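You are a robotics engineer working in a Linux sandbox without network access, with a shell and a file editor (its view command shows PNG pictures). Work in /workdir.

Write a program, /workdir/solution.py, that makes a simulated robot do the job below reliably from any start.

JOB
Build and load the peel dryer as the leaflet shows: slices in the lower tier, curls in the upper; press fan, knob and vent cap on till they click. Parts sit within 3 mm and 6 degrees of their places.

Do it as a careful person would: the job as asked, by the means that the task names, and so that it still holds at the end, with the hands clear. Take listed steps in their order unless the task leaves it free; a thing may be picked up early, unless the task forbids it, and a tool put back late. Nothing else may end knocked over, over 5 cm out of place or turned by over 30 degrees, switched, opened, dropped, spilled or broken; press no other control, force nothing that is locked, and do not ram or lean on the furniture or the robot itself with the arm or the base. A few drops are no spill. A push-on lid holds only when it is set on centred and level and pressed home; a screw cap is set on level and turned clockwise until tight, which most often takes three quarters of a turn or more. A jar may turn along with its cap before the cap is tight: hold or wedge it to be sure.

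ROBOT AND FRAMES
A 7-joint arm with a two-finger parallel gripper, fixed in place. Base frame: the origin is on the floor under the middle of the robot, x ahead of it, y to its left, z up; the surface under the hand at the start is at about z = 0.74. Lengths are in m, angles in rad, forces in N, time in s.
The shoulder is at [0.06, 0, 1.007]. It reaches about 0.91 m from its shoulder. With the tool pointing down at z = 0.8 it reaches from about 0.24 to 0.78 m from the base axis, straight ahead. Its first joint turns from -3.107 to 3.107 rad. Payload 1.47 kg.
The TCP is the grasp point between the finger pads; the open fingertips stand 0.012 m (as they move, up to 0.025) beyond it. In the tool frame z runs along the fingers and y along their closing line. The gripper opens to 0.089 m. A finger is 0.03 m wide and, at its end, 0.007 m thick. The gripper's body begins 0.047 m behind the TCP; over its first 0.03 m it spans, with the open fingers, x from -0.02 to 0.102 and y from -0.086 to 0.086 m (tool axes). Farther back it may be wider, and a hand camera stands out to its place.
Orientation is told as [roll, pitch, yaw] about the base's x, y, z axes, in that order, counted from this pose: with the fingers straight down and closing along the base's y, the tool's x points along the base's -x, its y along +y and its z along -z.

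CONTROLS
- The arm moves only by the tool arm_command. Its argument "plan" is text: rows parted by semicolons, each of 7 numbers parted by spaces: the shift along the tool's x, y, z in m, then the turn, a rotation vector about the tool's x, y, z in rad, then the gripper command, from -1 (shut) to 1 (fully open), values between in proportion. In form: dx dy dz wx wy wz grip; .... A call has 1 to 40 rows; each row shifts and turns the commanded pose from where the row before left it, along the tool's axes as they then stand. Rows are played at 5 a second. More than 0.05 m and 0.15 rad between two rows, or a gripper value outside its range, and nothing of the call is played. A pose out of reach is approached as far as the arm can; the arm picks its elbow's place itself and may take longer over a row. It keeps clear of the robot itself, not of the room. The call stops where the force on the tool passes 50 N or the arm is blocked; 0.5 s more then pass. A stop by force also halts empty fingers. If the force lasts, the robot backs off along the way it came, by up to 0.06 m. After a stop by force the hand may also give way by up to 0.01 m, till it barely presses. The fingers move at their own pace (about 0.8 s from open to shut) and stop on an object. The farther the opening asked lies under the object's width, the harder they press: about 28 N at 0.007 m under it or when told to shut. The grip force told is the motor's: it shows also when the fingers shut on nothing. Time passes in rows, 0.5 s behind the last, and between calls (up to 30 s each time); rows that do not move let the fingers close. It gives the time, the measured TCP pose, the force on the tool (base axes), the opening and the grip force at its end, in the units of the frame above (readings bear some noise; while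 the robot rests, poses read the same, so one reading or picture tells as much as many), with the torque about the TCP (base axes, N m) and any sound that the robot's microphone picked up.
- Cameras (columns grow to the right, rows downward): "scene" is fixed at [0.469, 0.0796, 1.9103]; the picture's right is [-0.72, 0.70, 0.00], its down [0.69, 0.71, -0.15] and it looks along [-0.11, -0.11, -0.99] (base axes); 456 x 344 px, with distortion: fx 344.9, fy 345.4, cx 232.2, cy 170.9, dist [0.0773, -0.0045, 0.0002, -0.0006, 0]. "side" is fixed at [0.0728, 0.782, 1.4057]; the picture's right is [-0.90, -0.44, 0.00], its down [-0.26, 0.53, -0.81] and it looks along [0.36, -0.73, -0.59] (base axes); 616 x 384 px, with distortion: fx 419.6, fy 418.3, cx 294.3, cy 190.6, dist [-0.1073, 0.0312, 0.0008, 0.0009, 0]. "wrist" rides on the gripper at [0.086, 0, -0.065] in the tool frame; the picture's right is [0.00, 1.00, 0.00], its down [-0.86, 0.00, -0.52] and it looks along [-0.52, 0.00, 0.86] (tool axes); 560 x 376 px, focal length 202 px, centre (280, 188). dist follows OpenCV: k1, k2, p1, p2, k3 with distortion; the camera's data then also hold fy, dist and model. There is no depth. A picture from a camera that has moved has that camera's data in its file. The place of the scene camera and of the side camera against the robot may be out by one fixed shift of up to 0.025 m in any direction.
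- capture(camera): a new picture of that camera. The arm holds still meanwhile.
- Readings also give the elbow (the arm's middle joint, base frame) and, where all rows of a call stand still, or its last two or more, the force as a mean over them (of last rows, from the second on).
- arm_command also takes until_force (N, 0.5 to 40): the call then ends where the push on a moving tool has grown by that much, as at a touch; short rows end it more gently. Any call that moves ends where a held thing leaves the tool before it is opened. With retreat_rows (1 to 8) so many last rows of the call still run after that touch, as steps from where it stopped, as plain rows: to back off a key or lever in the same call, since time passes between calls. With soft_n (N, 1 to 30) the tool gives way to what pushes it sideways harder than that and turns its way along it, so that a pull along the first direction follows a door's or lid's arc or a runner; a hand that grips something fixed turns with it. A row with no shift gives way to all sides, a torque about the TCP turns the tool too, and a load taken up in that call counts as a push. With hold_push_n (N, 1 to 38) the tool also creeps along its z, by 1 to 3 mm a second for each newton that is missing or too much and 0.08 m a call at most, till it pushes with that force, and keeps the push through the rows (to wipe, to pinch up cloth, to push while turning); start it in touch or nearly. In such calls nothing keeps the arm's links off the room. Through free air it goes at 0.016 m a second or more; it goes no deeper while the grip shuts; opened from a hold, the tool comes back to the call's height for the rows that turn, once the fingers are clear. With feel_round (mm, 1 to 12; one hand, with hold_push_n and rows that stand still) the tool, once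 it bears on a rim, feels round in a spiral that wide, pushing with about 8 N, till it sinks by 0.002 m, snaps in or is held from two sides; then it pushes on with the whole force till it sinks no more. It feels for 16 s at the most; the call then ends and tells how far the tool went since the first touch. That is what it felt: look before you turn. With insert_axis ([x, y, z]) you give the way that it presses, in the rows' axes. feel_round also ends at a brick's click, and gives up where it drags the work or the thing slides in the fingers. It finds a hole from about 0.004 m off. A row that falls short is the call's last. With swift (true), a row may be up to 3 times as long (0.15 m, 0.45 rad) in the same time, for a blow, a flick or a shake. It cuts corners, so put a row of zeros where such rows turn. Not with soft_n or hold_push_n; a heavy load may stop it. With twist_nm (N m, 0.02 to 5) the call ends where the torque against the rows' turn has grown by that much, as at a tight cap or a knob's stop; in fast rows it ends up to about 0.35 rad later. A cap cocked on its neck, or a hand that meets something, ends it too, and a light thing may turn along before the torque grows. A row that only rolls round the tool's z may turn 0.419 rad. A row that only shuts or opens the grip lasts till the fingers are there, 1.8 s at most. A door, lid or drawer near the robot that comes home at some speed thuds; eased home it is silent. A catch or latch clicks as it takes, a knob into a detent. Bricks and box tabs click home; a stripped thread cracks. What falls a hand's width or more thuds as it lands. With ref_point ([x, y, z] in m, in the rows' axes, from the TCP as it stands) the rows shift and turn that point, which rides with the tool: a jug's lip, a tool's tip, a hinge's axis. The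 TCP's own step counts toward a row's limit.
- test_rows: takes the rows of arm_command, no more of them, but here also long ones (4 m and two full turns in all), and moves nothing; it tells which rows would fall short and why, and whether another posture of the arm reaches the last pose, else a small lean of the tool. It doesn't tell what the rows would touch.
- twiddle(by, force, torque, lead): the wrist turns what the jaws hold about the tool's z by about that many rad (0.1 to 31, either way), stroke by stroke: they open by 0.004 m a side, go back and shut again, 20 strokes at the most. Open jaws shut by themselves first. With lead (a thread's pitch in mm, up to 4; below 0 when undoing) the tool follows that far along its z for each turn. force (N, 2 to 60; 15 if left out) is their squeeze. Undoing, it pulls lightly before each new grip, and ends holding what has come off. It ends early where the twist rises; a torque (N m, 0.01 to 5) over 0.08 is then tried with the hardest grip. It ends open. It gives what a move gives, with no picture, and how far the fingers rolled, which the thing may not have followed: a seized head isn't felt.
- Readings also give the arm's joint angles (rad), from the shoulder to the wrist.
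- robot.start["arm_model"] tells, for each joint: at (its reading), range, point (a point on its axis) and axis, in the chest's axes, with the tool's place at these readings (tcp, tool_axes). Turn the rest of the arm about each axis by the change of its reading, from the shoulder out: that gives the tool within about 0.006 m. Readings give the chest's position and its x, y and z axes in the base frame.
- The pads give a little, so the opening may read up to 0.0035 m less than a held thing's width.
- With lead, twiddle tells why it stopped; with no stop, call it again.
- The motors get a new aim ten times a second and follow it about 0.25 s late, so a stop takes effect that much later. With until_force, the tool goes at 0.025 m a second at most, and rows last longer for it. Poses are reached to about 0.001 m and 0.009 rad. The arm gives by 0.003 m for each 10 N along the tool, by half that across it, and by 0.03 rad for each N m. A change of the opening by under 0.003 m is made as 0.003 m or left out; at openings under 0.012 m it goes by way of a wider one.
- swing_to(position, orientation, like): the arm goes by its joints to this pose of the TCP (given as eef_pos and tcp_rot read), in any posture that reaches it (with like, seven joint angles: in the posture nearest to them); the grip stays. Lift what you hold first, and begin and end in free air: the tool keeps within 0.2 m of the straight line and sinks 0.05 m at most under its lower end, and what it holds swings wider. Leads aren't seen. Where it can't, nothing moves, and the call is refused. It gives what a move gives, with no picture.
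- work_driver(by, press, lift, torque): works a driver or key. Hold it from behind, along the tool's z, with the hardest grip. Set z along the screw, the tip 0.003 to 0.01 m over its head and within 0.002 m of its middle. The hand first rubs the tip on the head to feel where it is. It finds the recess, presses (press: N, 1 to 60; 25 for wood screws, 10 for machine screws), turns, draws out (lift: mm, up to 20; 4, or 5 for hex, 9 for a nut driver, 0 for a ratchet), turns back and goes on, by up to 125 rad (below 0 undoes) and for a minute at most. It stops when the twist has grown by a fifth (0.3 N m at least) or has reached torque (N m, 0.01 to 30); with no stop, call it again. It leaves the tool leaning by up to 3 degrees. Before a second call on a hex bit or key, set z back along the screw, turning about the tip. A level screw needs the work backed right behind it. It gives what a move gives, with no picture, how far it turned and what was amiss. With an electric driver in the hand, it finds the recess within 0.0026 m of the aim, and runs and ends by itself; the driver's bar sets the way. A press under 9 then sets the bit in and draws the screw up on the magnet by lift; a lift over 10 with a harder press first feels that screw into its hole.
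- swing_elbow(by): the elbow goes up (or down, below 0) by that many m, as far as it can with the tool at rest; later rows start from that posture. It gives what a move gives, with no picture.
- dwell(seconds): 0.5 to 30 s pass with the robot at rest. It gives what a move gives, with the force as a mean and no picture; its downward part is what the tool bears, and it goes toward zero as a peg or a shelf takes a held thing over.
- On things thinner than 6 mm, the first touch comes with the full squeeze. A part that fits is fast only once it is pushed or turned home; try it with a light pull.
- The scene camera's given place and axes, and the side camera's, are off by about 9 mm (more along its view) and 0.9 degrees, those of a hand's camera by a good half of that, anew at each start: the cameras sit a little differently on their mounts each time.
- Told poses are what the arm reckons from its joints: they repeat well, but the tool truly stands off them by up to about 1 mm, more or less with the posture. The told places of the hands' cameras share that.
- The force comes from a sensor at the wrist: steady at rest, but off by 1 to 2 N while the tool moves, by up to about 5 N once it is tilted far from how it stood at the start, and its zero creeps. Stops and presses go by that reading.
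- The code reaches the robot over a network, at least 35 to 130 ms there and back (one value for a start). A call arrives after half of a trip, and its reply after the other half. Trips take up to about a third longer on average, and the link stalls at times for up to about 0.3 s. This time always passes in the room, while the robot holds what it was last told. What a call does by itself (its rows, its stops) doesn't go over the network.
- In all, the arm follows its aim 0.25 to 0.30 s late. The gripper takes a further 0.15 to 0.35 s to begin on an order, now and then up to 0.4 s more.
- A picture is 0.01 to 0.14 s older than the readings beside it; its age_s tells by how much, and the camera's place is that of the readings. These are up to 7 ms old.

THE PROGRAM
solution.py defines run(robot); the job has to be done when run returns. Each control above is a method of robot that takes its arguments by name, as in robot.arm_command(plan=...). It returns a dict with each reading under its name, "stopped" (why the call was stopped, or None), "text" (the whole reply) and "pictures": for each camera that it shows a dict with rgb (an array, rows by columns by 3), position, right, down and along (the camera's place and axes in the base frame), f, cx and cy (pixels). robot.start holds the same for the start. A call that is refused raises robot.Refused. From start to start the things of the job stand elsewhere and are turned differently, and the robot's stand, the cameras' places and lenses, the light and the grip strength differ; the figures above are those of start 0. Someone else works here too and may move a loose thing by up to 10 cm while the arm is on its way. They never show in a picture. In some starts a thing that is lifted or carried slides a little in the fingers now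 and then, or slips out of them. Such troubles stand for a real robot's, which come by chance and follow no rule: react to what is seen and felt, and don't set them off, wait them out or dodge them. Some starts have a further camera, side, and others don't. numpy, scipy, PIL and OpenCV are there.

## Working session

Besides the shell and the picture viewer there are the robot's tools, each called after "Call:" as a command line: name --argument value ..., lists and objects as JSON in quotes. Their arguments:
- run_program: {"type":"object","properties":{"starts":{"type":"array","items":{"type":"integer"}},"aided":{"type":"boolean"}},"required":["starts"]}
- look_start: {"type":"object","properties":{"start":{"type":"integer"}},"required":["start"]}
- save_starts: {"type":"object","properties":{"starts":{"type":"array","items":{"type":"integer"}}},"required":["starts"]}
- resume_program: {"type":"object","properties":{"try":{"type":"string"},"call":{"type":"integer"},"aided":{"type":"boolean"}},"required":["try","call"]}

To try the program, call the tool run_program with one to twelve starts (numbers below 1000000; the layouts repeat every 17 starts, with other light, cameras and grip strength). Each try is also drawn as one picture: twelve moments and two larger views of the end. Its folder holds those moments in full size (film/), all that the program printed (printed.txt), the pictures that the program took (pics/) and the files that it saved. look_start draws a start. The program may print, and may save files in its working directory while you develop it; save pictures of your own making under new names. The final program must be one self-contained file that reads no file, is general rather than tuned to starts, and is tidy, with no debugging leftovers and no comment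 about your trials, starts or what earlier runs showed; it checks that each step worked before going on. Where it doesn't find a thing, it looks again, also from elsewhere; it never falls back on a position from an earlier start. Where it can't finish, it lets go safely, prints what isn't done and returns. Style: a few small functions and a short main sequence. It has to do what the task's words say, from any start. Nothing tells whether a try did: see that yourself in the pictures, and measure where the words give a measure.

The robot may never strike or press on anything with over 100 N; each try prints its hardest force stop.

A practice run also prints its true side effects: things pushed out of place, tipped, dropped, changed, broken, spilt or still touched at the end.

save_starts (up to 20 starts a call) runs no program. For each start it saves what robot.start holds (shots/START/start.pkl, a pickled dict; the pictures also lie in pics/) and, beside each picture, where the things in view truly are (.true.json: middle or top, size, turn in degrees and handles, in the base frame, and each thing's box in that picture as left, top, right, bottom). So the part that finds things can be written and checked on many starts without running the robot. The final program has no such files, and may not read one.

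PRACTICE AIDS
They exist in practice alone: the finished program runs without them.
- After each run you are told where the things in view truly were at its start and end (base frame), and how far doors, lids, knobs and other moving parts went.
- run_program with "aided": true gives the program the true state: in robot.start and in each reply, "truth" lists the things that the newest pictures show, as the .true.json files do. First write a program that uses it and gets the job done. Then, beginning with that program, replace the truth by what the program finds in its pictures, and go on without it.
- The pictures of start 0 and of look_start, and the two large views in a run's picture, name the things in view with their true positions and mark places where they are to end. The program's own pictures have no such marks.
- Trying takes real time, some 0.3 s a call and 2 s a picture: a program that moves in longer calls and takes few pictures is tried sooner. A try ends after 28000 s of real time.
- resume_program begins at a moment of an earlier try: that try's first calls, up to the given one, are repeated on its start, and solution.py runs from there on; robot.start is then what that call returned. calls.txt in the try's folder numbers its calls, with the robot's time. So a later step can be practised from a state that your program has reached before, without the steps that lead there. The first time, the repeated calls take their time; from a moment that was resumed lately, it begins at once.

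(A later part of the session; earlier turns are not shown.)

```bash
cd /workdir && cat src/g_job.py
```

```text
# ---------------------------------------------------------------- planning

HOVER = 14
RETRIES = 10


def grip_pose(grip, spin, lean, offset, rise):
    """The hand's pose on a part, with the fingers' low corner at the wanted height."""
    corner = np.copysign(min(15 * np.cos(lean), 1.5 / np.tan(abs(lean) + 1e-6)), lean)
    return (pose(yaw=spin) @ pose(corner + offset, 0, grip.tips + rise, pitch=lean)
            @ pose(-np.copysign(15, lean), 0, fingertip(grip.width)))


def spread(grip, taking):
    """The opening with which the fingers come to a part or leave it."""
    return grip.width + ((10 if grip.soft else 16) if taking else (4.5 if grip.soft else 9))


def top_view(kind, hand):
    return hand @ pose(50, 0, 200 if kind.radius > 50 else 150)


def seat_view(kind, hand):
    return pose(z=80 if kind.radius > 50 else 60) @ hand @ pose(30)


def crowding(points, poses, solids):
    """A cost that grows as the hand comes near to things."""
    room = min(clearance(apply(T, points), solids) for T in poses)
    return np.inf if room < 0.2 else 6 / min(room, 12) - 0.5


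def awkwardness(hand):
    """A cost for leaning the hand and for turning its camera toward the robot."""
    lean = np.arccos(min(hand[2, 2], 1))
    return lean * (5 + 2 * lean) + 0.3 * (1 + np.cos(numbers(hand)[5] - bearing(hand))) if lean < 1.25 else np.inf


def plan_seat(bench, step, seats, grip, held, but=None):
    """The cost, and the seat turned as it suits the hand, for a part that sits in the hand at held."""
    points, solids = hand_points(spread(grip, False)), bench.obstacles(but)

    def hand(seat):
        return bench.base @ seat @ pose(z=step.fall) @ inv(held)

    def extra(seat, limit):
        T = hand(seat)
        cost = crowding(points, [T, pose(z=15) @ T, T @ pose(z=25)], solids)
        return cost if cost < limit and bench.arm.reaches(T, seat_view(step.kind, T)) else np.inf

    return cheapest([(awkwardness(hand(seat @ turn)), seat @ turn) for seat in seats for turn in step.kind.turns], extra)


def grounded(hand, points):
    """Whether the gripper, behind its fingers, comes down to the bench."""
    return apply(hand, points[points[:, 2] > 10])[:, 2].min() < TABLE + 13


def rests(kind, held, points):
    """Poses of the hand that stand its part on the table under the origin, each with a cost for the part's tilt."""
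    tilt, side = np.arccos(min(held[2, 2], 1)), np.arctan2(held[1, 2], held[0, 2])
    for lean in np.linspace(0, tilt, int(tilt / 0.06) + 2):
        hand = pose(pitch=-lean) @ pose(yaw=-side)
        hand = pose(*-(hand @ held)[:2, 3], TABLE - apply(hand @ held, kind.bounds)[:, 2].min()) @ hand
        if lean < 1.25 and not grounded(hand, points):
            yield 30 * (tilt - lean) + np.clip(TABLE - apply(hand, points)[:, 2].min(), 0, 12) / 3, hand


def plan_grip(bench, step, seats, part, steady, rough=False):
    """The hand's pose on the part that serves best to take it and to seat it, or else to right it.

    If rough, the part is taken to lie level where that leaves a way to grip it.
    """
    grip, at, onward = GRIPS[part.kind], levelled(part.pose) if rough else part.pose, {}
    floor = box(-2000, 2000, -2000, 2000, 0, TABLE - 8 if at[2, 2] > 0.99 else apply(at, part.kind.bounds)[:, 2].min() - 1)
    points, solids = hand_points(spread(grip, True)), np.array(bench.obstacles(but=part) + [floor])

    def then(held):
        righting = 25 + min(cost + awkwardness(hand) for cost, hand in rests(step.kind, held, points))
        return min(righting, plan_seat(bench, step, seats, grip, held, part)[0]) if part.kind is step.kind else righting

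    def extra(choice, limit):
        T = at @ grip_pose(grip, *choice)
        way = [T, T @ pose(z=20), T @ pose(z=45), pose(z=50) @ T, pose(z=90) @ T] + [top_view(part.kind, T)] * (not steady)
        shape = (choice[0] * bool(part.kind.period), *choice[1:])
        if onward.get(shape, 0) > limit or grounded(T, points) or not bench.arm.reaches(*way[::2], way[-1]):
            return np.inf
        cost = crowding(points, way, solids)
        if cost < limit and shape not in onward:
            onward[shape] = then(inv(grip_pose(grip, *shape)) @ part.kind.upright)
        return cost + onward.get(shape, np.inf)

    def cost(choice):
        T = at @ grip_pose(grip, *choice)
        repeats = sum((T[:3, 1] @ other[:3, 1]) ** 2 for other in bench.tried if distance(T, other) < 30)
        hiding = bool(part.kind.period) * sin(2 * choice[0]) ** 2
        return awkwardness(T) + 0.5 * choice[3] + steady * angle(T, bench.arm.hand) + (6 if grip.soft else 2) * repeats + hiding

    leans = radians([0, 10, 20, 30, 37, 44, 50, 56, 62, -10, -20, -27, -35, -44, -54])
    offsets = grip.offsets + grip.corners if at[2, 2] < 0.95 else grip.offsets
    choice = cheapest([(cost(choice), choice) for choice in product(grip.spins, leans, offsets, (0, 2))], extra)[1]
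    if choice is None and rough and part.pose[2, 2] < 0.95:
        return plan_grip(bench, step, seats, part, steady)
    if choice is None:
        raise Trouble(f"there is no way to grip the {part.kind.name}")
    return at @ grip_pose(grip, *choice)


def plan_rest(bench):
    """The hand's pose that holds its part over a free spot, as upright as the hand allows."""
    kind, points, solids = bench.held.kind, bench.bulk(), np.array(bench.obstacles())

    def drawback(spot):
        room = clearance(apply(spot, [[0, 0, 12]]), solids, kind.radius + 70)
        used = sum(apart(spot, T) < 40 for T in bench.tried)
        return apart(spot, bench.arm.hand) / 200 + abs(norm(spot[:2, 3]) - 580) / 80 - room / 15 + 2 * used

    spots = []
    for spot in sorted(bench.spots, key=drawback):
        spots += [spot] * all(apart(spot, other) > 60 for other in spots)
    options = [(cost + 0.5 * rank, pose(*spot[:2, 3], yaw=yaw) @ hand) for cost, hand in rests(kind, bench.held.pose, points)
               for rank, spot in enumerate(spots[:5]) for yaw in np.arange(12) * pi / 6]

    def extra(T, _):
        return crowding(points, [T, T @ pose(z=25)], solids) if bench.arm.reaches(T, pose(z=40) @ T) else np.inf

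    hand = cheapest([(cost + awkwardness(T), T) for cost, T in options], extra)[1]
    if hand is None:
        raise Trouble(f"there is no place to set the {kind.name} down")
    return pose(z=TABLE + 21 - apply(hand, points)[:, 2].min()) @ hand


# ---------------------------------------------------------------- taking

def choose(bench, step, seats):
    """The part of the step's kind to take next, and the hand's pose on it; None if there is none."""
    parts = [thing for thing in bench.loose if thing.kind in step.forms]
    for part in sorted(parts, key=lambda thing: (thing.score < 0.6, apart(thing.pose, bench.base))):
        with suppress(Trouble):
            return part, plan_grip(bench, step, seats, part, 0, rough=True)
    return None, None


def find(bench, step, seats):
    """Goes to look down on a part of the step's kind. Returns the part and the picture."""
    searches = [lambda: bench.survey(step.forms), lambda: bench.hunt(step.forms, bench.base @ step.seats[0] @ pose(z=50))]
    for _ in range(8):
        part, hand = choose(bench, step, seats)
        if part is None and not searches:
            break
        if part is None:
            searches.pop(0)()
            continue
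        bench.travel(top_view(part.kind, hand))
        view = bench.look()
        bench.refresh([view], 150)
        for thing in [thing for thing in bench.loose if thing.kind is part.kind and apart(thing.pose, part.pose) < 15]:
            if thing.score > SURE:
                return thing, view
            bench.loose.remove(thing)
    raise Trouble(f"no {step.kind.name} was found that can be gripped")


def measure(bench, step, seats, part, top):
    """Looks at the part from where the fingers will come at it. Returns the hand's pose on it."""
    views, hand = [top.behind(bench.dryer())], plan_grip(bench, step, seats, part, 1, rough=True)
    for _ in range(3):
        bench.travel(hand @ pose(z=45))
        views.append(bench.look().behind(bench.dryer()))
        part.pose = settle(part.kind, part.pose, views, (0, -4, 4), TRUST, (0.35, 0.7)).pose
        if support(part.kind, part.pose, views[-1:]) < 0.35:
            bench.loose.remove(part)
            bench.hunt(step.forms, pose(z=35) @ part.pose @ part.kind.upright)
            raise Trouble(f"the {part.kind.name} is not where it seemed")
        hand = plan_grip(bench, step, seats, part, 3)
        if angle(hand, bench.arm.hand) < 0.3:
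            break
    return hand


def close(arm, grip, misses):
    """Shuts the fingers on the part, a little farther for each earlier miss. Returns whether they have it firmly."""
    arm.grip(grip.width - grip.pinch - 0.5 * min(misses, 3))
    return arm.holds(FIRM) and abs(arm.opening - grip.width) < (1.5 if arm.stopped else 4)


def take(bench, step, seats):
    """Finds a part, grips it and lifts it."""
    part, top = find(bench, step, seats)
    arm, grip, part.score = bench.arm, GRIPS[part.kind], 0.5
    arm.grip(spread(grip, True))
    hand = measure(bench, step, seats, part, top)
    bench.travel(hand @ pose(z=35))
    misses = sum(distance(hand, other) < 30 for other in bench.tried)
    bench.tried.append(hand)
    if not arm.move(hand, 2.5, until_force=5):
        arm.move(arm.hand @ pose(z=1.5))
        if distance(arm.hand, hand) > 6:
            raise Trouble(f"the fingers met something on the way to the {part.kind.name}")
    if not close(arm, grip, misses):
        raise Trouble(f"the fingers missed the {part.kind.name}")
    bench.loose.remove(part)
    bench.held, bench.grip = Thing(step.kind, inv(arm.hand) @ part.pose @ part.kind.upright), grip
    if not (arm.play(between(arm.aim, pose(z=10) @ arm.aim, 5)) and arm.holds(FIRM)):
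        raise Trouble(f"the {part.kind.name} did not lift")


def let_go(bench):
    arm = bench.arm
    arm.grip(max(spread(bench.grip, False), arm.opening + 4) if bench.held else arm.opening + 4)
    bench.held = None
    arm.move(arm.aim @ pose(z=25), 5)
    arm.move(pose(z=40) @ arm.aim)


def set_down(bench):
    """Stands what the hand holds on a free spot and takes the hand clear. Returns where the part was let go."""
    arm, held = bench.arm, bench.held
    with suppress(Trouble):
        if held and arm.holds():
            bench.carry(plan_rest(bench))
    with suppress(Trouble):
        if held and arm.holds():
            arm.move(pose(z=TABLE - 3 - apply(arm.aim, bench.bulk())[:, 2].min()) @ arm.aim, 0.6, until_force=2.5)
    spot = arm.hand @ held.pose if held else None
    let_go(bench)
    return spot


def recover(bench, step, trouble):
    """Frees the hand after a mishap, and sees how the part now lies."""
    print(f"Trying again: {trouble}.")
    with suppress(Trouble):
        spot = set_down(bench)
        if spot is not None:
            bench.hunt(step.forms, pose(z=10) @ spot)


# ---------------------------------------------------------------- seating

def standoff(kind, error):
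    """How far above their places the points of a part are, given its pose in its seat's frame."""
    return apply(error, kind.bounds)[:, 2] - kind.bounds[:, 2]


def lower(bench, step, seat, attempt):
    """Leads the held part down into its seat, a little differently at each attempt. Returns whether it went in."""
    arm, kind, place = bench.arm, step.kind, bench.base @ seat
    nudge = pose(*0.6 * np.sqrt(attempt) * np.array([np.cos(2.4 * attempt), np.sin(2.4 * attempt)]))
    corner = nearest_turn(pose(), inv(seat) if kind is FILTER else inv(bench.held.pose) @ pose(yaw=pi / 4 + pi * attempt), kind.period)
    way = [pose(z=step.entry) @ corner @ stage @ inv(corner) for stage in step.way]
    goal = step.fall if step.soft else step.fall - 4
    if kind in (TIER, LID):
        # The joint's play is used to bring the stack back over the housing.
        way[-1] = pose(*np.clip((inv(place) @ bench.footing @ seat)[:2, 3], -0.8, 0.8)) @ way[-1]
    end = pose(*way[-1][:2, 3], goal) if way else pose(z=goal)

    def hand(shift):
        return place @ nudge @ shift @ inv(bench.held.pose)

    def height():
        if kind.radius > 50:
            bench.watch_held(bench.look())
        return standoff(kind, inv(place) @ arm.hand @ bench.held.pose).max()

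    if kind is FILTER:
        # The first touch on the pocket tells how far the filter hangs out of the fingers.
        arm.move(hand(pose(z=6) @ way.pop(0)), 1, until_force=4)
        arm.move(hand(pose(z=-1) @ way[0]), 0.5, until_force=2.5)
        bench.held.pose = inv(arm.hand) @ pose(z=min((hand(way[0]) - arm.hand)[2, 3] + 0.8, 0)) @ arm.hand @ bench.held.pose
    if way:
        all(arm.move(hand(stage), 1, until_force=12) for stage in way)
        if height() > step.entry - 1:
            return False
    else:
        arm.move(hand(pose(z=step.entry + 3)), 2, until_force=3)
    arm.move(hand(end), 0.6, until_force=3)
    if step.clicks and height() > step.entry - 3:
        arm.feel_round()
    if height() > (step.fall + 2.5 if step.soft else step.entry - 2):
        return False
    if step.top and "snap" not in arm.sounds:
        arm.move(pose(z=goal - height()) @ arm.aim, 0.8, until_force=16)
        arm.move(arm.hand)
    return True


def seat_part(bench, step, seats):
    """Carries the held part to a seat, sets it in and lets go."""
    arm = bench.arm

    def hand(height):
        return bench.base @ seat @ pose(z=height) @ inv(bench.held.pose)

    for attempt in range(6):
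        seat, was = plan_seat(bench, step, seats, bench.grip, bench.held.pose)[1], bench.base
        if seat is None or bench.grip is not GRIPS[step.kind]:
            raise Trouble(f"the {step.kind.name} has to be set down and gripped anew")
        bench.carry(seat_view(step.kind, hand(step.fall)))
        above = bench.look()
        bench.watch_held(above)
        bench.track([above])
        if apart(was, bench.base) > 10:
            continue
        arm.move(hand(step.entry + HOVER), 5, until_force=4)
        near = bench.look()
        bench.watch_held(near)
        bench.track([above, near])
        if lower(bench, step, seat, attempt):
            return let_go(bench)
        arm.move(pose(z=step.entry + HOVER - standoff(step.kind, inv(bench.base @ seat) @ arm.hand @ bench.held.pose).min()) @ arm.aim, 4)
    raise Trouble(f"the {step.kind.name} does not go in")


def reach_down(bench, tips, opening):
    """Brings the fingers over the one of these fingertip poses that leaves most room. Returns the hand's pose there."""
    points, solids, hands = hand_points(opening), bench.obstacles(), [T @ pose(z=fingertip(opening)) for T in tips]
    hand = cheapest([(awkwardness(T), T) for T in hands],
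                    lambda T, _: crowding(points, [T], solids) if bench.arm.reaches(T, pose(z=70) @ T) else np.inf)[1]
    if hand is None:
        raise Trouble("the fingers cannot reach the part in the dryer")
    bench.arm.grip(opening)
    bench.travel(pose(z=70) @ hand)
    return hand


def press_home(bench, step):
    """Presses on the part's top with shut fingers, harder by stages. Returns whether it went home."""
    arm = bench.arm
    if "snap" in arm.sounds:
        return True
    bench.built = [thing for thing in bench.built if thing.kind is not step.kind]
    hand = reach_down(bench, [bench.base @ step.seats[0] @ pose(*step.top) @ turn for turn in step.kind.turns], 0)
    arm.move(hand @ pose(z=step.entry + 2), 5, until_force=5)
    rest, touched = arm.force, not arm.move(hand @ pose(z=-4), 0.8, until_force=4)
    touch = target = arm.hand
    while touched and "snap" not in arm.sounds and (arm.force - rest)[2] < 39 and (hand - target)[2, 3] < 28:
        if not step.clicks and (arm.hand - hand)[2, 3] < 0:
            break
        target = pose(*0.1 * (arm.force - rest)[:2], -1.5) @ target
        touched = arm.move(target, 0.8)
    down = touched and abs(arm.hand - hand)[2, 3] < 2
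    arm.move(touch @ pose(z=2), 2)
    arm.move(hand @ pose(z=70), 6)
    arm.grip(60)
    return "snap" in arm.sounds if step.clicks else down


def coax(bench, thing, seat, attempt):
    """Slides a piece of food to its seat under a light touch; a slice that is far off is tipped a little, to pass the grid."""
    arm, height, place = bench.arm, thing.kind.bounds[:, 2].max(), bench.base @ seat
    top = pose(*apply(thing.pose, [0, 0, height / 2]) + [0, 0, height / 2 + 4])
    if thing.kind is SLICE and apart(thing.pose, place) > 4 and attempt % 3:
        side = top @ pose(yaw=numbers(bench.base)[5] + np.arctan2(seat[1, 3], seat[0, 3]) + 1.1 * (-1) ** attempt) @ pose(16)
        hand = reach_down(bench, [side @ pose(pitch=0.12) @ pose(-15, yaw=yaw) for yaw in (0, pi)], 0)
    else:
        hand = reach_down(bench, [top @ turn for turn in thing.kind.turns], 14)
    arm.move(hand, 4, until_force=3)
    if not arm.move(pose(z=-8) @ hand, 0.3, until_force=2):
        arm.move(pose(*(place - thing.pose)[:2, 3]) @ arm.aim, 0.4, hold_push_n=2)
        arm.aim = arm.hand
    arm.move(pose(z=60) @ arm.aim, 5)
    arm.grip(60)


# ---------------------------------------------------------------- checking

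def look_over(bench, step):
    """Pictures of the step's seats from two spots; the dryer's place is measured anew in them."""
    middle = bench.base @ np.mean(step.seats, axis=0)
    outline, solids = apply(middle, step.kind.outline[:, :3]), bench.dryer()

    def spots(turn):
        above = pose(*middle[:3, 3], yaw=bearing(bench.base) + pi + turn)
        return [above @ pose(50, 0, 150, pitch=0.2), above @ pose(-35, 0, 120, pitch=0.2)]

    def cost(turn):
        return abs(turn) + 4 * hidden(outline, (spots(turn)[1] @ bench.camera.mount)[:3, 3], solids).mean()

    for turn in sorted(np.arange(-4, 4) * pi / 4, key=cost):
        views = bench.look_from(spots(turn)) if bench.arm.reaches(*spots(turn)) else []
        if len(views) == 2:
            with suppress(Trouble):
                if step.kind not in (TIER, LID):
                    bench.track(views)
            return [view.behind(bench.dryer()) for view in views]
    raise Trouble("the dryer cannot be looked over")


def inspect(bench, step, tolerance, proud):
    """Counts the parts that stand at most proud above the step's seats as built, others there as loose.

    Returns the food that lies raised, or farther than the tolerance from its seat.
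    """
    bench.built = [thing for thing in bench.built if not any(thing.pose is seat for seat in step.seats)]
    kind, views, awry = step.kind, look_over(bench, step), []
    starts = [bench.base @ seat for seat in step.seats] + views[0].search(kind, bench.base @ np.mean(step.seats, axis=0), 75)
    for thing in distinct(settle(kind, T, views, np.arange(0, step.entry + 3, 4), TRUST) for T in starts)[:kind.count]:
        bench.loose = [other for other in bench.loose if other.kind is not kind or distance(other.pose, thing.pose) > 20]
        seat = min(step.seats, key=lambda seat: apart(bench.base @ seat, thing.pose))
        error = inv(bench.base @ seat) @ thing.pose
        lift = np.abs(standoff(kind, error)).max()
        if step.soft and apart(error, pose()) < 25 and not any(other.pose is seat for other in bench.built):
            level = fit(SEATED[kind], bench.base @ seat @ pose(*error[:2, 3]), views, [3, 3, 0.2, 0.002, 0.002, 0])
            if likeness(kind, level, views, TRUST) > thing.score - 0.12:
                thing.pose, lift = level, 0
            awry += [(thing, seat)] * bool(lift >= 4 or apart(thing.pose, bench.base @ seat) > tolerance)
        elif step.soft or apart(error, pose()) > 8 or lift > proud:
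            bench.loose.append(thing)
            continue
        bench.built.append(Thing(kind, seat))
    return awry


def carry_out(bench, step):
    """Does one step of the leaflet, trying again until it is seen, felt or heard to be done."""
    def free():
        return [seat for seat in step.seats if not any(thing.pose is seat for thing in bench.built)]

    bench.arm.sounds, bench.tried, awry, coaxed = "", [], [], 0
    for attempt in range(len(step.seats) + RETRIES):
        try:
            for thing, seat in awry:
                bench.built = [other for other in bench.built if other.pose is not seat]
                coaxed += 1
                coax(bench, thing, seat, coaxed)
            if free() and not awry:
                take(bench, step, free())
                seat_part(bench, step, free())
            if step.top and press_home(bench, step):
                return bench.built.append(Thing(step.kind, step.seats[0]))
        except Trouble as trouble:
            recover(bench, step, trouble)
        awry = inspect(bench, step, 1.8 + 0.15 * coaxed, step.entry if step.top and not (step.clicks and attempt % 2) else 4)
        if not (free() or awry or step.top):
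            return None
    raise Trouble(f"the {step.kind.name} could not be fitted")


def square_up(bench):
    """Centres the stack, whose joints have play, over the housing: the fingers pinch the cap where it belongs."""
    arm, step = bench.arm, STEPS[-1]
    for _ in range(3):
        look_over(bench, step)
        x, y = (bench.base - bench.footing)[:2, 3]
        if np.hypot(x, y) < 1.3:
            return
        place = (bench.footing @ step.seats[0])[:3, 3]
        hand = reach_down(bench, [pose(*place, yaw=np.arctan2(y, x) + turn) @ pose(z=13) for turn in (-pi / 2, pi / 2)], 52)
        if arm.move(hand, 3, until_force=3):
            arm.grip(34)
            arm.grip(52)
        arm.move(pose(z=70) @ arm.aim, 5)


def run(robot):
    bench, left = Bench(robot), list(STEPS)
    try:
        bench.begin()
        while left:
            carry_out(bench, left[0])
            left.pop(0)
        square_up(bench)
        print("The dryer is built and loaded.")
    except Trouble as trouble:
        with suppress(Trouble):
            set_down(bench)
        print(f"Stopped: {trouble}. Not done: {', '.join(step.kind.name for step in left)}.")
```

```bash
cd /workdir && cat src/a_geo.py src/b_kinds.py
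```

```text
"""Builds and loads the peel dryer, guided by the hand camera and by touch.

Lengths are in mm. A pose is a 4x4 matrix. The hand's frame has z up along the fingers, y along their closing
line and the camera on its -x side; a part's frame lies at the middle of its underside.
"""
from contextlib import suppress
from copy import copy
from dataclasses import dataclass, field
from functools import cache
from itertools import combinations_with_replacement, islice, product
from math import cos, sin

import cv2
import numpy as np
from numpy import pi, radians
from numpy.linalg import inv, norm
from scipy.ndimage import maximum_filter1d, minimum_filter1d
from scipy.optimize import least_squares
from scipy.spatial.transform import Rotation

TABLE = 740.0
SHOULDER = np.array([60.0, 0.0])


class Trouble(Exception):
    """A step did not work."""


# ---------------------------------------------------------------- geometry

def pose(x=0.0, y=0.0, z=0.0, roll=0.0, pitch=0.0, yaw=0.0):
    a, b, c, d, e, f = cos(roll), sin(roll), cos(pitch), sin(pitch), cos(yaw), sin(yaw)
    return np.array([[e * c, e * d * b - f * a, e * d * a + f * b, x], [f * c, f * d * b + e * a, f * d * a - e * b, y],
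                     [-d, c * b, c * a, z], [0, 0, 0, 1]])


def numbers(T):
    """The six arguments of pose() that give T."""
    return np.r_[T[:3, 3], Rotation.from_matrix(T[:3, :3]).as_euler("xyz")]


def apply(T, points):
    return np.asarray(points, float) @ T[:3, :3].T + T[:3, 3]


def bearing(T):
    return np.arctan2(T[1, 3] - SHOULDER[1], T[0, 3] - SHOULDER[0])


def angle(A, B):
    return np.arccos(np.clip(((A[:3, :3] * B[:3, :3]).sum() - 1) / 2, -1, 1))


def apart(A, B):
    return norm(A[:2, 3] - B[:2, 3])


def distance(A, B):
    return norm(A[:3, 3] - B[:3, 3])


def twist(A, B):
    """The shift and the rotation vector that lead from A to B, in A's axes."""
    change = inv(A) @ B
    return np.r_[change[:3, 3], Rotation.from_matrix(change[:3, :3]).as_rotvec()]


def between(A, B, pace):
    """Poses on the straight way from A to B, at most pace mm apart, without A."""
    change, poses = twist(A, B), []
    count = int(max(distance(A, B) / pace, angle(A, B) / min(0.05, pace / 80))) + 1
    for k in range(1, count + 1):
        T = pose(*change[:3] * k / count)
        T[:3, :3] = Rotation.from_rotvec(change[3:] * k / count).as_matrix()
        poses.append(A @ T)
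    return poses


def leaning(T, tilts, count):
    """T tilted about its point 10 mm up, by each of the tilts in count directions."""
    return [T @ pose(z=10, roll=tilt * np.cos(a), pitch=tilt * np.sin(a)) @ pose(z=-10)
            for tilt in tilts for a in np.arange(count) * 2 * pi / count]


def levelled(T):
    return pose(*apply(T, [0, 0, 10]), yaw=numbers(T)[5]) @ pose(z=-10)


def cheapest(options, extra):
    """Of (cost, choice) pairs, the one that is cheapest with the extra cost added."""
    best = (np.inf, None)
    for cost, choice in sorted(options, key=lambda option: option[0]):
        if cost >= best[0]:
            break
        best = min(best, (cost + extra(choice, best[0] - cost), choice), key=lambda option: option[0])
    return best


def line(a, b, count=16):
    """Points along an edge, each followed by the edge's direction."""
    a, b = np.array(a, float), np.array(b, float)
    return np.c_[np.linspace(a, b, count + 2)[1:-1], np.tile((b - a) / norm(b - a), (count, 1))]


def frame(x, y, z):
    corners = [(x, y, z), (-x, y, z), (-x, -y, z), (x, -y, z)]
    return np.vstack([line(a, b, int(np.clip(norm(np.subtract(a, b)) / 4, 7, 24)))
                      for a, b in zip(corners, corners[1:] + corners[:1])])


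def circle(radius, z, count=40):
    a = np.arange(count) * 2 * pi / count
    return np.c_[radius * np.cos(a), radius * np.sin(a), z + 0 * a, -np.sin(a), np.cos(a), 0 * a]


def box(x0, x1, y0, y1, z0, z1):
    """A convex solid: eighteen rows of planes that are negative inside."""
    return np.tile(np.c_[np.vstack([np.eye(3), -np.eye(3)]), [-x1, -y1, -z1, x0, y0, z0]], (3, 1))


def drum(radius, z0, z1):
    return np.vstack([np.c_[circle(1, 0, 16)[:, :3], np.full(16, -radius)], [0, 0, 1, -z1], [0, 0, -1, z0]])


def walls(outer, inner, z0, z1):
    return [box(inner, outer, -outer, outer, z0, z1) @ pose(yaw=k * pi / 2) for k in range(4)]


def moved(solids, T):
    return list(np.reshape(solids, (-1, 18, 4)) @ inv(T))


def nearby(solids, points, margin):
    """The solids that come within the margin of the box round the points."""
    solids, low, high = np.reshape(solids, (-1, 18, 4)), points.min(axis=0), points.max(axis=0)
    gaps = solids @ np.r_[(low + high) / 2, 1] - np.abs(solids[..., :3]) @ (high - low) / 2
    return solids[gaps.max(axis=1) < margin]


def clearance(points, solids, most=30):
    solids = nearby(solids, points, most).astype(np.float32)
    return (solids[..., :3] @ points.T.astype(np.float32) + solids[..., 3:]).max(axis=1).min(initial=most)


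def hidden(points, eye, solids):
    """Which points the solids hide from the eye."""
    solids = nearby(solids, np.vstack([points, eye]), 0)
    here, there = solids[..., :3] @ points.T + solids[..., 3:] + 0.4, solids @ np.r_[eye, 1][:, None] + 0.4
    crossing = here / (here - there - 1e-9)
    return (np.where(there < here, crossing, 0).max(axis=1) < np.where(there >= here, crossing, 1).min(axis=1)).any(axis=0)


def fingertip(opening):
    """How far the fingertips stand beyond the grasp point."""
    return np.sqrt(55 ** 2 - (opening / 2 - 9) ** 2) - 30


def hand_solids(opening):
    """What hides things from the camera: the fingers and the gripper's body."""
    low, half = -fingertip(opening), opening / 2
    finger = [box(-17, 17, half, half + 9, low - 2, 20), box(-17, 17, half, half + 16, low + 5, 45),
              box(-22, 22, half, half + 45, low + 42, 90)]
    return finger + moved(finger, pose(yaw=pi)) + [box(-48, 22, -86, 86, 47, 60)]


def shell(x0, x1, y0, y1, z0, z1, pitch):
    """Points on the faces of a box."""
    axes = [np.linspace(a, b, int((b - a) / pitch) + 2) for a, b in ((x0, x1), (y0, y1), (z0, z1))]
    points = np.array(list(product(*axes)))
    return points[((points == [x0, y0, z0]) | (points == [x1, y1, z1])).any(axis=1)]


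@cache
def hand_points(opening):
    """Points on the fingers, the gripper's body and the wrist."""
    low, half = -fingertip(opening), opening / 2
    finger = np.vstack([shell(-15, 15, half, half + 7, low, low + 7, 3.5), shell(-15, 15, half, half + 13.3, low + 7, low + 38, 6),
                        shell(-19, 19, half + 8, half + 42, low + 38, 50, 12)])
    return np.vstack([finger, finger * [1, -1, 1], shell(-102, 20, -86, 86, 47, 77, 22), shell(-55, 55, -55, 55, 77, 280, 50)])
# ---------------------------------------------------------------- the parts

def green(r, g, b):
    return g > 1.15 * np.maximum(r, b)


def blue(r, g, b):
    return (b > 1.4 * r) & (b > 1.15 * g)


def orange(r, g, b):
    return (b < 0.4 * r) & (g < 0.64 * r)


def amber(r, g, b):
    return (b < 0.6 * r) & (g > 0.62 * r) & (g < 0.88 * r) & (r > 0.6)


def yellow(r, g, b):
    return (b < 0.42 * r) & (g > 0.76 * r)


def grey(r, g, b):
    return np.minimum(np.minimum(r, g), b) > 0.7 * np.maximum(np.maximum(r, g), b)


def white(r, g, b):
    return grey(r, g, b) & (g > 0.6)


def dark(r, g, b):
    return grey(r, g, b) & (g < 0.6)


@dataclass(eq=False)
class Kind:
    """A part's looks and shape.

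    rings: show only in its silhouette. fine: edges that show only from near by. outline: the level edge that is searched for.
    patch: points of its colour, of which this share must show it. period: the turn after which it looks the same, 0 if it is round.
    tilt: the least tilt that a fit can tell. upright: the part's own frame, if this is how it looks when it has fallen over.
    favour: what its edges count for against those of a plainer look.
    """
    name: str
    edges: list
    solids: list
    colour: object
    patch: np.ndarray
    rings: list = ()
    fine: list = ()
    outline: np.ndarray = None
    period: float = 0.0
    count: int = 1
    share: float = 0.8
    tilt: float = 0.14
    upright: np.ndarray = field(default_factory=pose)
    favour: float = 1.0

    def __post_init__(self):
        self.outline = [*self.edges, *self.rings][0] if self.outline is None else self.outline
        self.edges, self.rings, self.fine = (np.vstack([np.zeros((0, 6)), *part]) for part in (self.edges, self.rings, self.fine))
        points = np.vstack([self.edges, self.rings])[:, :3]
        self.radius, self.bounds = norm(points[:, :2], axis=1).max(), np.vstack([points[::3], points[::3] * [1, 1, 0]])
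        self.turns = [pose(yaw=yaw) for yaw in np.arange(0, 2 * pi - 0.01, self.period or pi / 12)]

    def fallen(self, upright, edges, patch, **more):
        """How the part looks in another attitude; the edges are given in its own frame."""
        rings, *edges = (np.c_[apply(upright, part[:, :3]), part[:, 3:] @ upright[:3, :3].T] for part in (self.rings, *edges))
        return Kind(f"fallen {self.name}", edges, moved(self.solids, upright), self.colour, patch, [rings], share=self.share, upright=upright, **more)

    def inverted(self, height, edges, patch):
        return self.fallen(pose(z=height, roll=pi), edges, patch, favour=1.12)

    def lying(self, radius, middle, half, edges, period):
        return self.fallen(pose(-middle, 0, radius, pitch=pi / 2), edges, frame(half / 2, radius / 2, 1.8 * radius),
                           outline=frame(half, radius, radius), period=period)


BASE = Kind("base", [np.vstack([frame(70, 70, 72), frame(64, 64, 72)]), frame(58, 58, 20.6)],
            walls(70, 64, 0, 72) + walls(64, 58, 0, 48) + [box(-70, 70, -118, -70, 0, 26), box(70, 86, -29, 29, 0, 36)],
            grey, frame(67, 67, 72), period=pi / 2)
LEAFLET = Kind("leaflet", [line((0, -210, 5), (0, 210, 5), 80), line((0, -210, 5), (153, -210, 260), 40), line((0, 210, 5), (153, 210, 260), 40)],
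               [np.vstack([box(0, 200, -210, 210, 0, 260)[1:], [-0.857, 0, 0.515, -2.6]])], white, line((12, -200, 5), (12, 200, 5), 40), period=pi)
FILTER = Kind("filter", [frame(4, 25, 54), *(line((x, y, 14), (x, y, 54), 6) for x in (4, -4) for y in (25, -25)),
                         *(line((-3.5, y, 0), (3.5, y, 0), 7) for y in (25, -25))],
              [box(-4, 4, -25, 25, 0, 54)], yellow, frame(1.5, 21, 54), period=pi)
KNOB = Kind("knob", [circle(12.5, 17)], [drum(13, 0, 17)], orange, np.vstack([circle(3, 17), circle(8, 17)]),
            rings=[circle(12.5, 17), circle(13.6, 0.5)])
FAN = Kind("fan", [circle(29.2, 1.5), circle(8.9, 20.7, 20)], [drum(9, 0, 20.7), drum(28, 0, 1.5)], blue, circle(20, 2))
GUARD = Kind("guard", [frame(63, 63, 3), circle(9, 15.5, 20)], [box(-63, 63, -63, 63, 0, 3), drum(9, 3, 15.5)], dark,
             frame(60, 60, 3), fine=[circle(3.15, 2.7, 4) + [x, y, 0, 0, 0, 0] for x, y in product((-49.5, -31.5, -13.5, 13.5, 31.5, 49.5), repeat=2)],
             period=pi / 2, tilt=0.03)
TIER = Kind("tier", [np.vstack([frame(70, 70, 40), frame(64, 64, 40)]), circle(8, 30, 20), frame(70, 70, 6)],
            walls(70, 64, 6, 40) + [box(-64, 64, -64, 64, 0, 7), box(-60, 60, -1.5, 1.5, 7, 15), box(-1.5, 1.5, -60, 60, 7, 15), drum(8, 7, 30)],
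            green, frame(67, 67, 40), period=pi / 2, count=2, tilt=0.03)
SLICE = Kind("slice", [circle(22.4, 8.2)], [drum(24.5, 0, 8)], amber, np.vstack([circle(8, 8), circle(16, 8)]),
             rings=[circle(24.3, 8), circle(24.3, 0)], count=4)
CURL = Kind("curl", [circle(14.6, 20.3)], [drum(20, 0, 20.3)], orange, circle(18.5, 16),
            rings=[circle(np.sqrt(20.1 ** 2 - (z - 10.3) ** 2), z) for z in np.linspace(0, 20.6, 5)], count=4, share=0.4, tilt=0.23)
LID = Kind("lid", [frame(70, 70, 9.5), circle(16, 22), circle(12.4, 22)], [box(-70, 70, -70, 70, 0, 9.5), drum(16, 9, 22)], white,
           circle(14.2, 22), period=pi / 2, tilt=0.03)
CAP = Kind("cap", [], [drum(19, 9, 20), drum(11.5, 0, 9)], green, circle(14.5, 20), rings=[circle(19, 17.8), circle(19, 9)])
LOOSE = [FILTER, KNOB, FAN, GUARD, TIER, SLICE, CURL, LID, CAP]
SEATED = {SLICE: Kind("slice in the tier's shade", [circle(24, 8.2)], SLICE.solids, amber, SLICE.patch), CURL: CURL}
HOLDER = [box(-10, 10, -34, 34, 0, 14)]


@dataclass
class Grip:
    """How a part is gripped.

    width: across the grip. tips: height of the fingertips on the part. offsets, spins: the shifts and turns of the
    fingers that may be used. corners: further shifts for a part that is steeply tilted.
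    pinch: how far under its width the fingers shut, which is little for food.
    """
    width: float
    tips: float
    offsets: tuple = (0,)
    spins: tuple = tuple(np.arange(24) * pi / 12)
    corners: tuple = ()
    pinch: float = 8.0

    def __post_init__(self):
        self.soft = self.pinch < 4


GRIPS = {FILTER: Grip(8, 45, spins=(pi / 2, -pi / 2), corners=(21, -21)), KNOB: Grip(27, 5), FAN: Grip(18, 12), GUARD: Grip(18, 5), TIER: Grip(16, 17.5),
         SLICE: Grip(49, 1.5, (11, -11), pinch=2), CURL: Grip(39.5, 6.5, (7, -7), pinch=2), LID: Grip(32, 12), CAP: Grip(38, 11)}
FALLEN = {
    FILTER: {Kind("fallen filter", [frame(27, 25, 8), frame(27, 25, 0)], [box(-27, 27, -25, 25, 0, 8)], yellow, line((20, -18, 8), (20, 18, 8)),
                  period=2 * pi, tilt=0.06, upright=pose(-27, 0, 4, pitch=pi / 2)): Grip(50, 2, (0, 17, -17), (0, pi))},
    KNOB: {KNOB.inverted(17, [circle(13.3, 0), circle(3.2, 0)], circle(8, 17)): Grip(27, 4),
           KNOB.lying(13.3, 8.5, 8.5, [circle(12.5, 17), circle(13.3, 0)], pi): Grip(27, 4, (0, 6, -6), (0, pi))},
    FAN: {FAN.inverted(20.7, [circle(29.2, 0), circle(3.2, 0, 20)], circle(15, 20.7)): Grip(58, 10)},
    CURL: {CURL.lying(20, 10.3, 10.3, [circle(16, 20.3), circle(16, 0.3)], pi): Grip(39.5, 6, (0, 4, -4), (0, pi), pinch=2)},
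    CAP: {CAP.inverted(20, [circle(19, 9), circle(11.5, 0)], circle(15.5, 11)): Grip(38, 2),
          CAP.lying(19, 13.5, 4.5, [circle(19, 9), circle(11.5, 0)], 2 * pi): Grip(38, 7, (0, 6, -6), (0, pi))}}
GRIPS.update(pair for forms in FALLEN.values() for pair in forms.items())


@dataclass
class Step:
    """Where a part goes.

    seats: places in the base's frame. entry: how far above its seat the part first meets the dryer.
    fall: how far above its seat it is let go. way: the stages by which it is rocked into its opening.
    top: where it is pressed home. clicks: whether it clicks then.
    """
    kind: Kind
    seats: list
    entry: float
    fall: float = 0.0
    way: list = ()
    top: tuple = ()
    clicks: bool = False

    def __post_init__(self):
        self.soft, self.forms = GRIPS[self.kind].soft, (self.kind, *FALLEN.get(self.kind, ()))


def quarters(z):
    return [pose(x, y, z) for x in (31, -31) for y in (31, -31)]


def rocked(x, y, stages):
    """Poses that lead a part's corner (x, y) in first, from its shift (dx, dy, dz) and the part's tilt in degrees."""
    return [pose(x + dx, y + dy, dz, -radians(roll), radians(pitch)) @ pose(-x, -y) for dx, dy, dz, roll, pitch in stages]


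INTO_POCKET = rocked(4, 25, [(-2, -3, 4, 5, 9), (-2, -3, -1.8, 5, 9), (0.8, -3, -2, 5, 9), (0.8, -3, -3, 5, 0),
                             (0.3, 0, -3, 5, 0), (0.3, 0, -3, 0, 0), (0.2, 0, -4.2, 0, 0)])
INTO_FRAME = rocked(63, 63, [(-3, -3, 5, 4, 4), (-3, -3, -3, 4, 4), (1.3, 1.3, -3, 4, 4), (1.2, 1.2, -3.6, 0, 0), (-0.4, -0.4, -4.2, 0, 0)])

STEPS = [Step(FILTER, [pose(78.7, 0, 6)], 32, fall=22, way=INTO_POCKET, top=(9.6, 0, 54)),
         Step(KNOB, [pose(38, -97, 27)], 9, top=(0, 0, 17), clicks=True),
         Step(FAN, [pose(z=24.5)], 9.5, top=(0, 0, 21), clicks=True),
         Step(GUARD, [pose(z=48)], 24, way=INTO_FRAME),
         Step(TIER, [pose(z=66)], 6, way=INTO_FRAME),
         Step(SLICE, quarters(73), 9, fall=8),
         Step(TIER, [pose(z=100)], 6, way=INTO_FRAME),
         Step(CURL, quarters(107), 8, fall=3),
         Step(LID, [pose(z=134)], 6, way=INTO_FRAME),
         Step(CAP, [pose(z=148)], 8, top=(0, 0, 20), clicks=True)]
```

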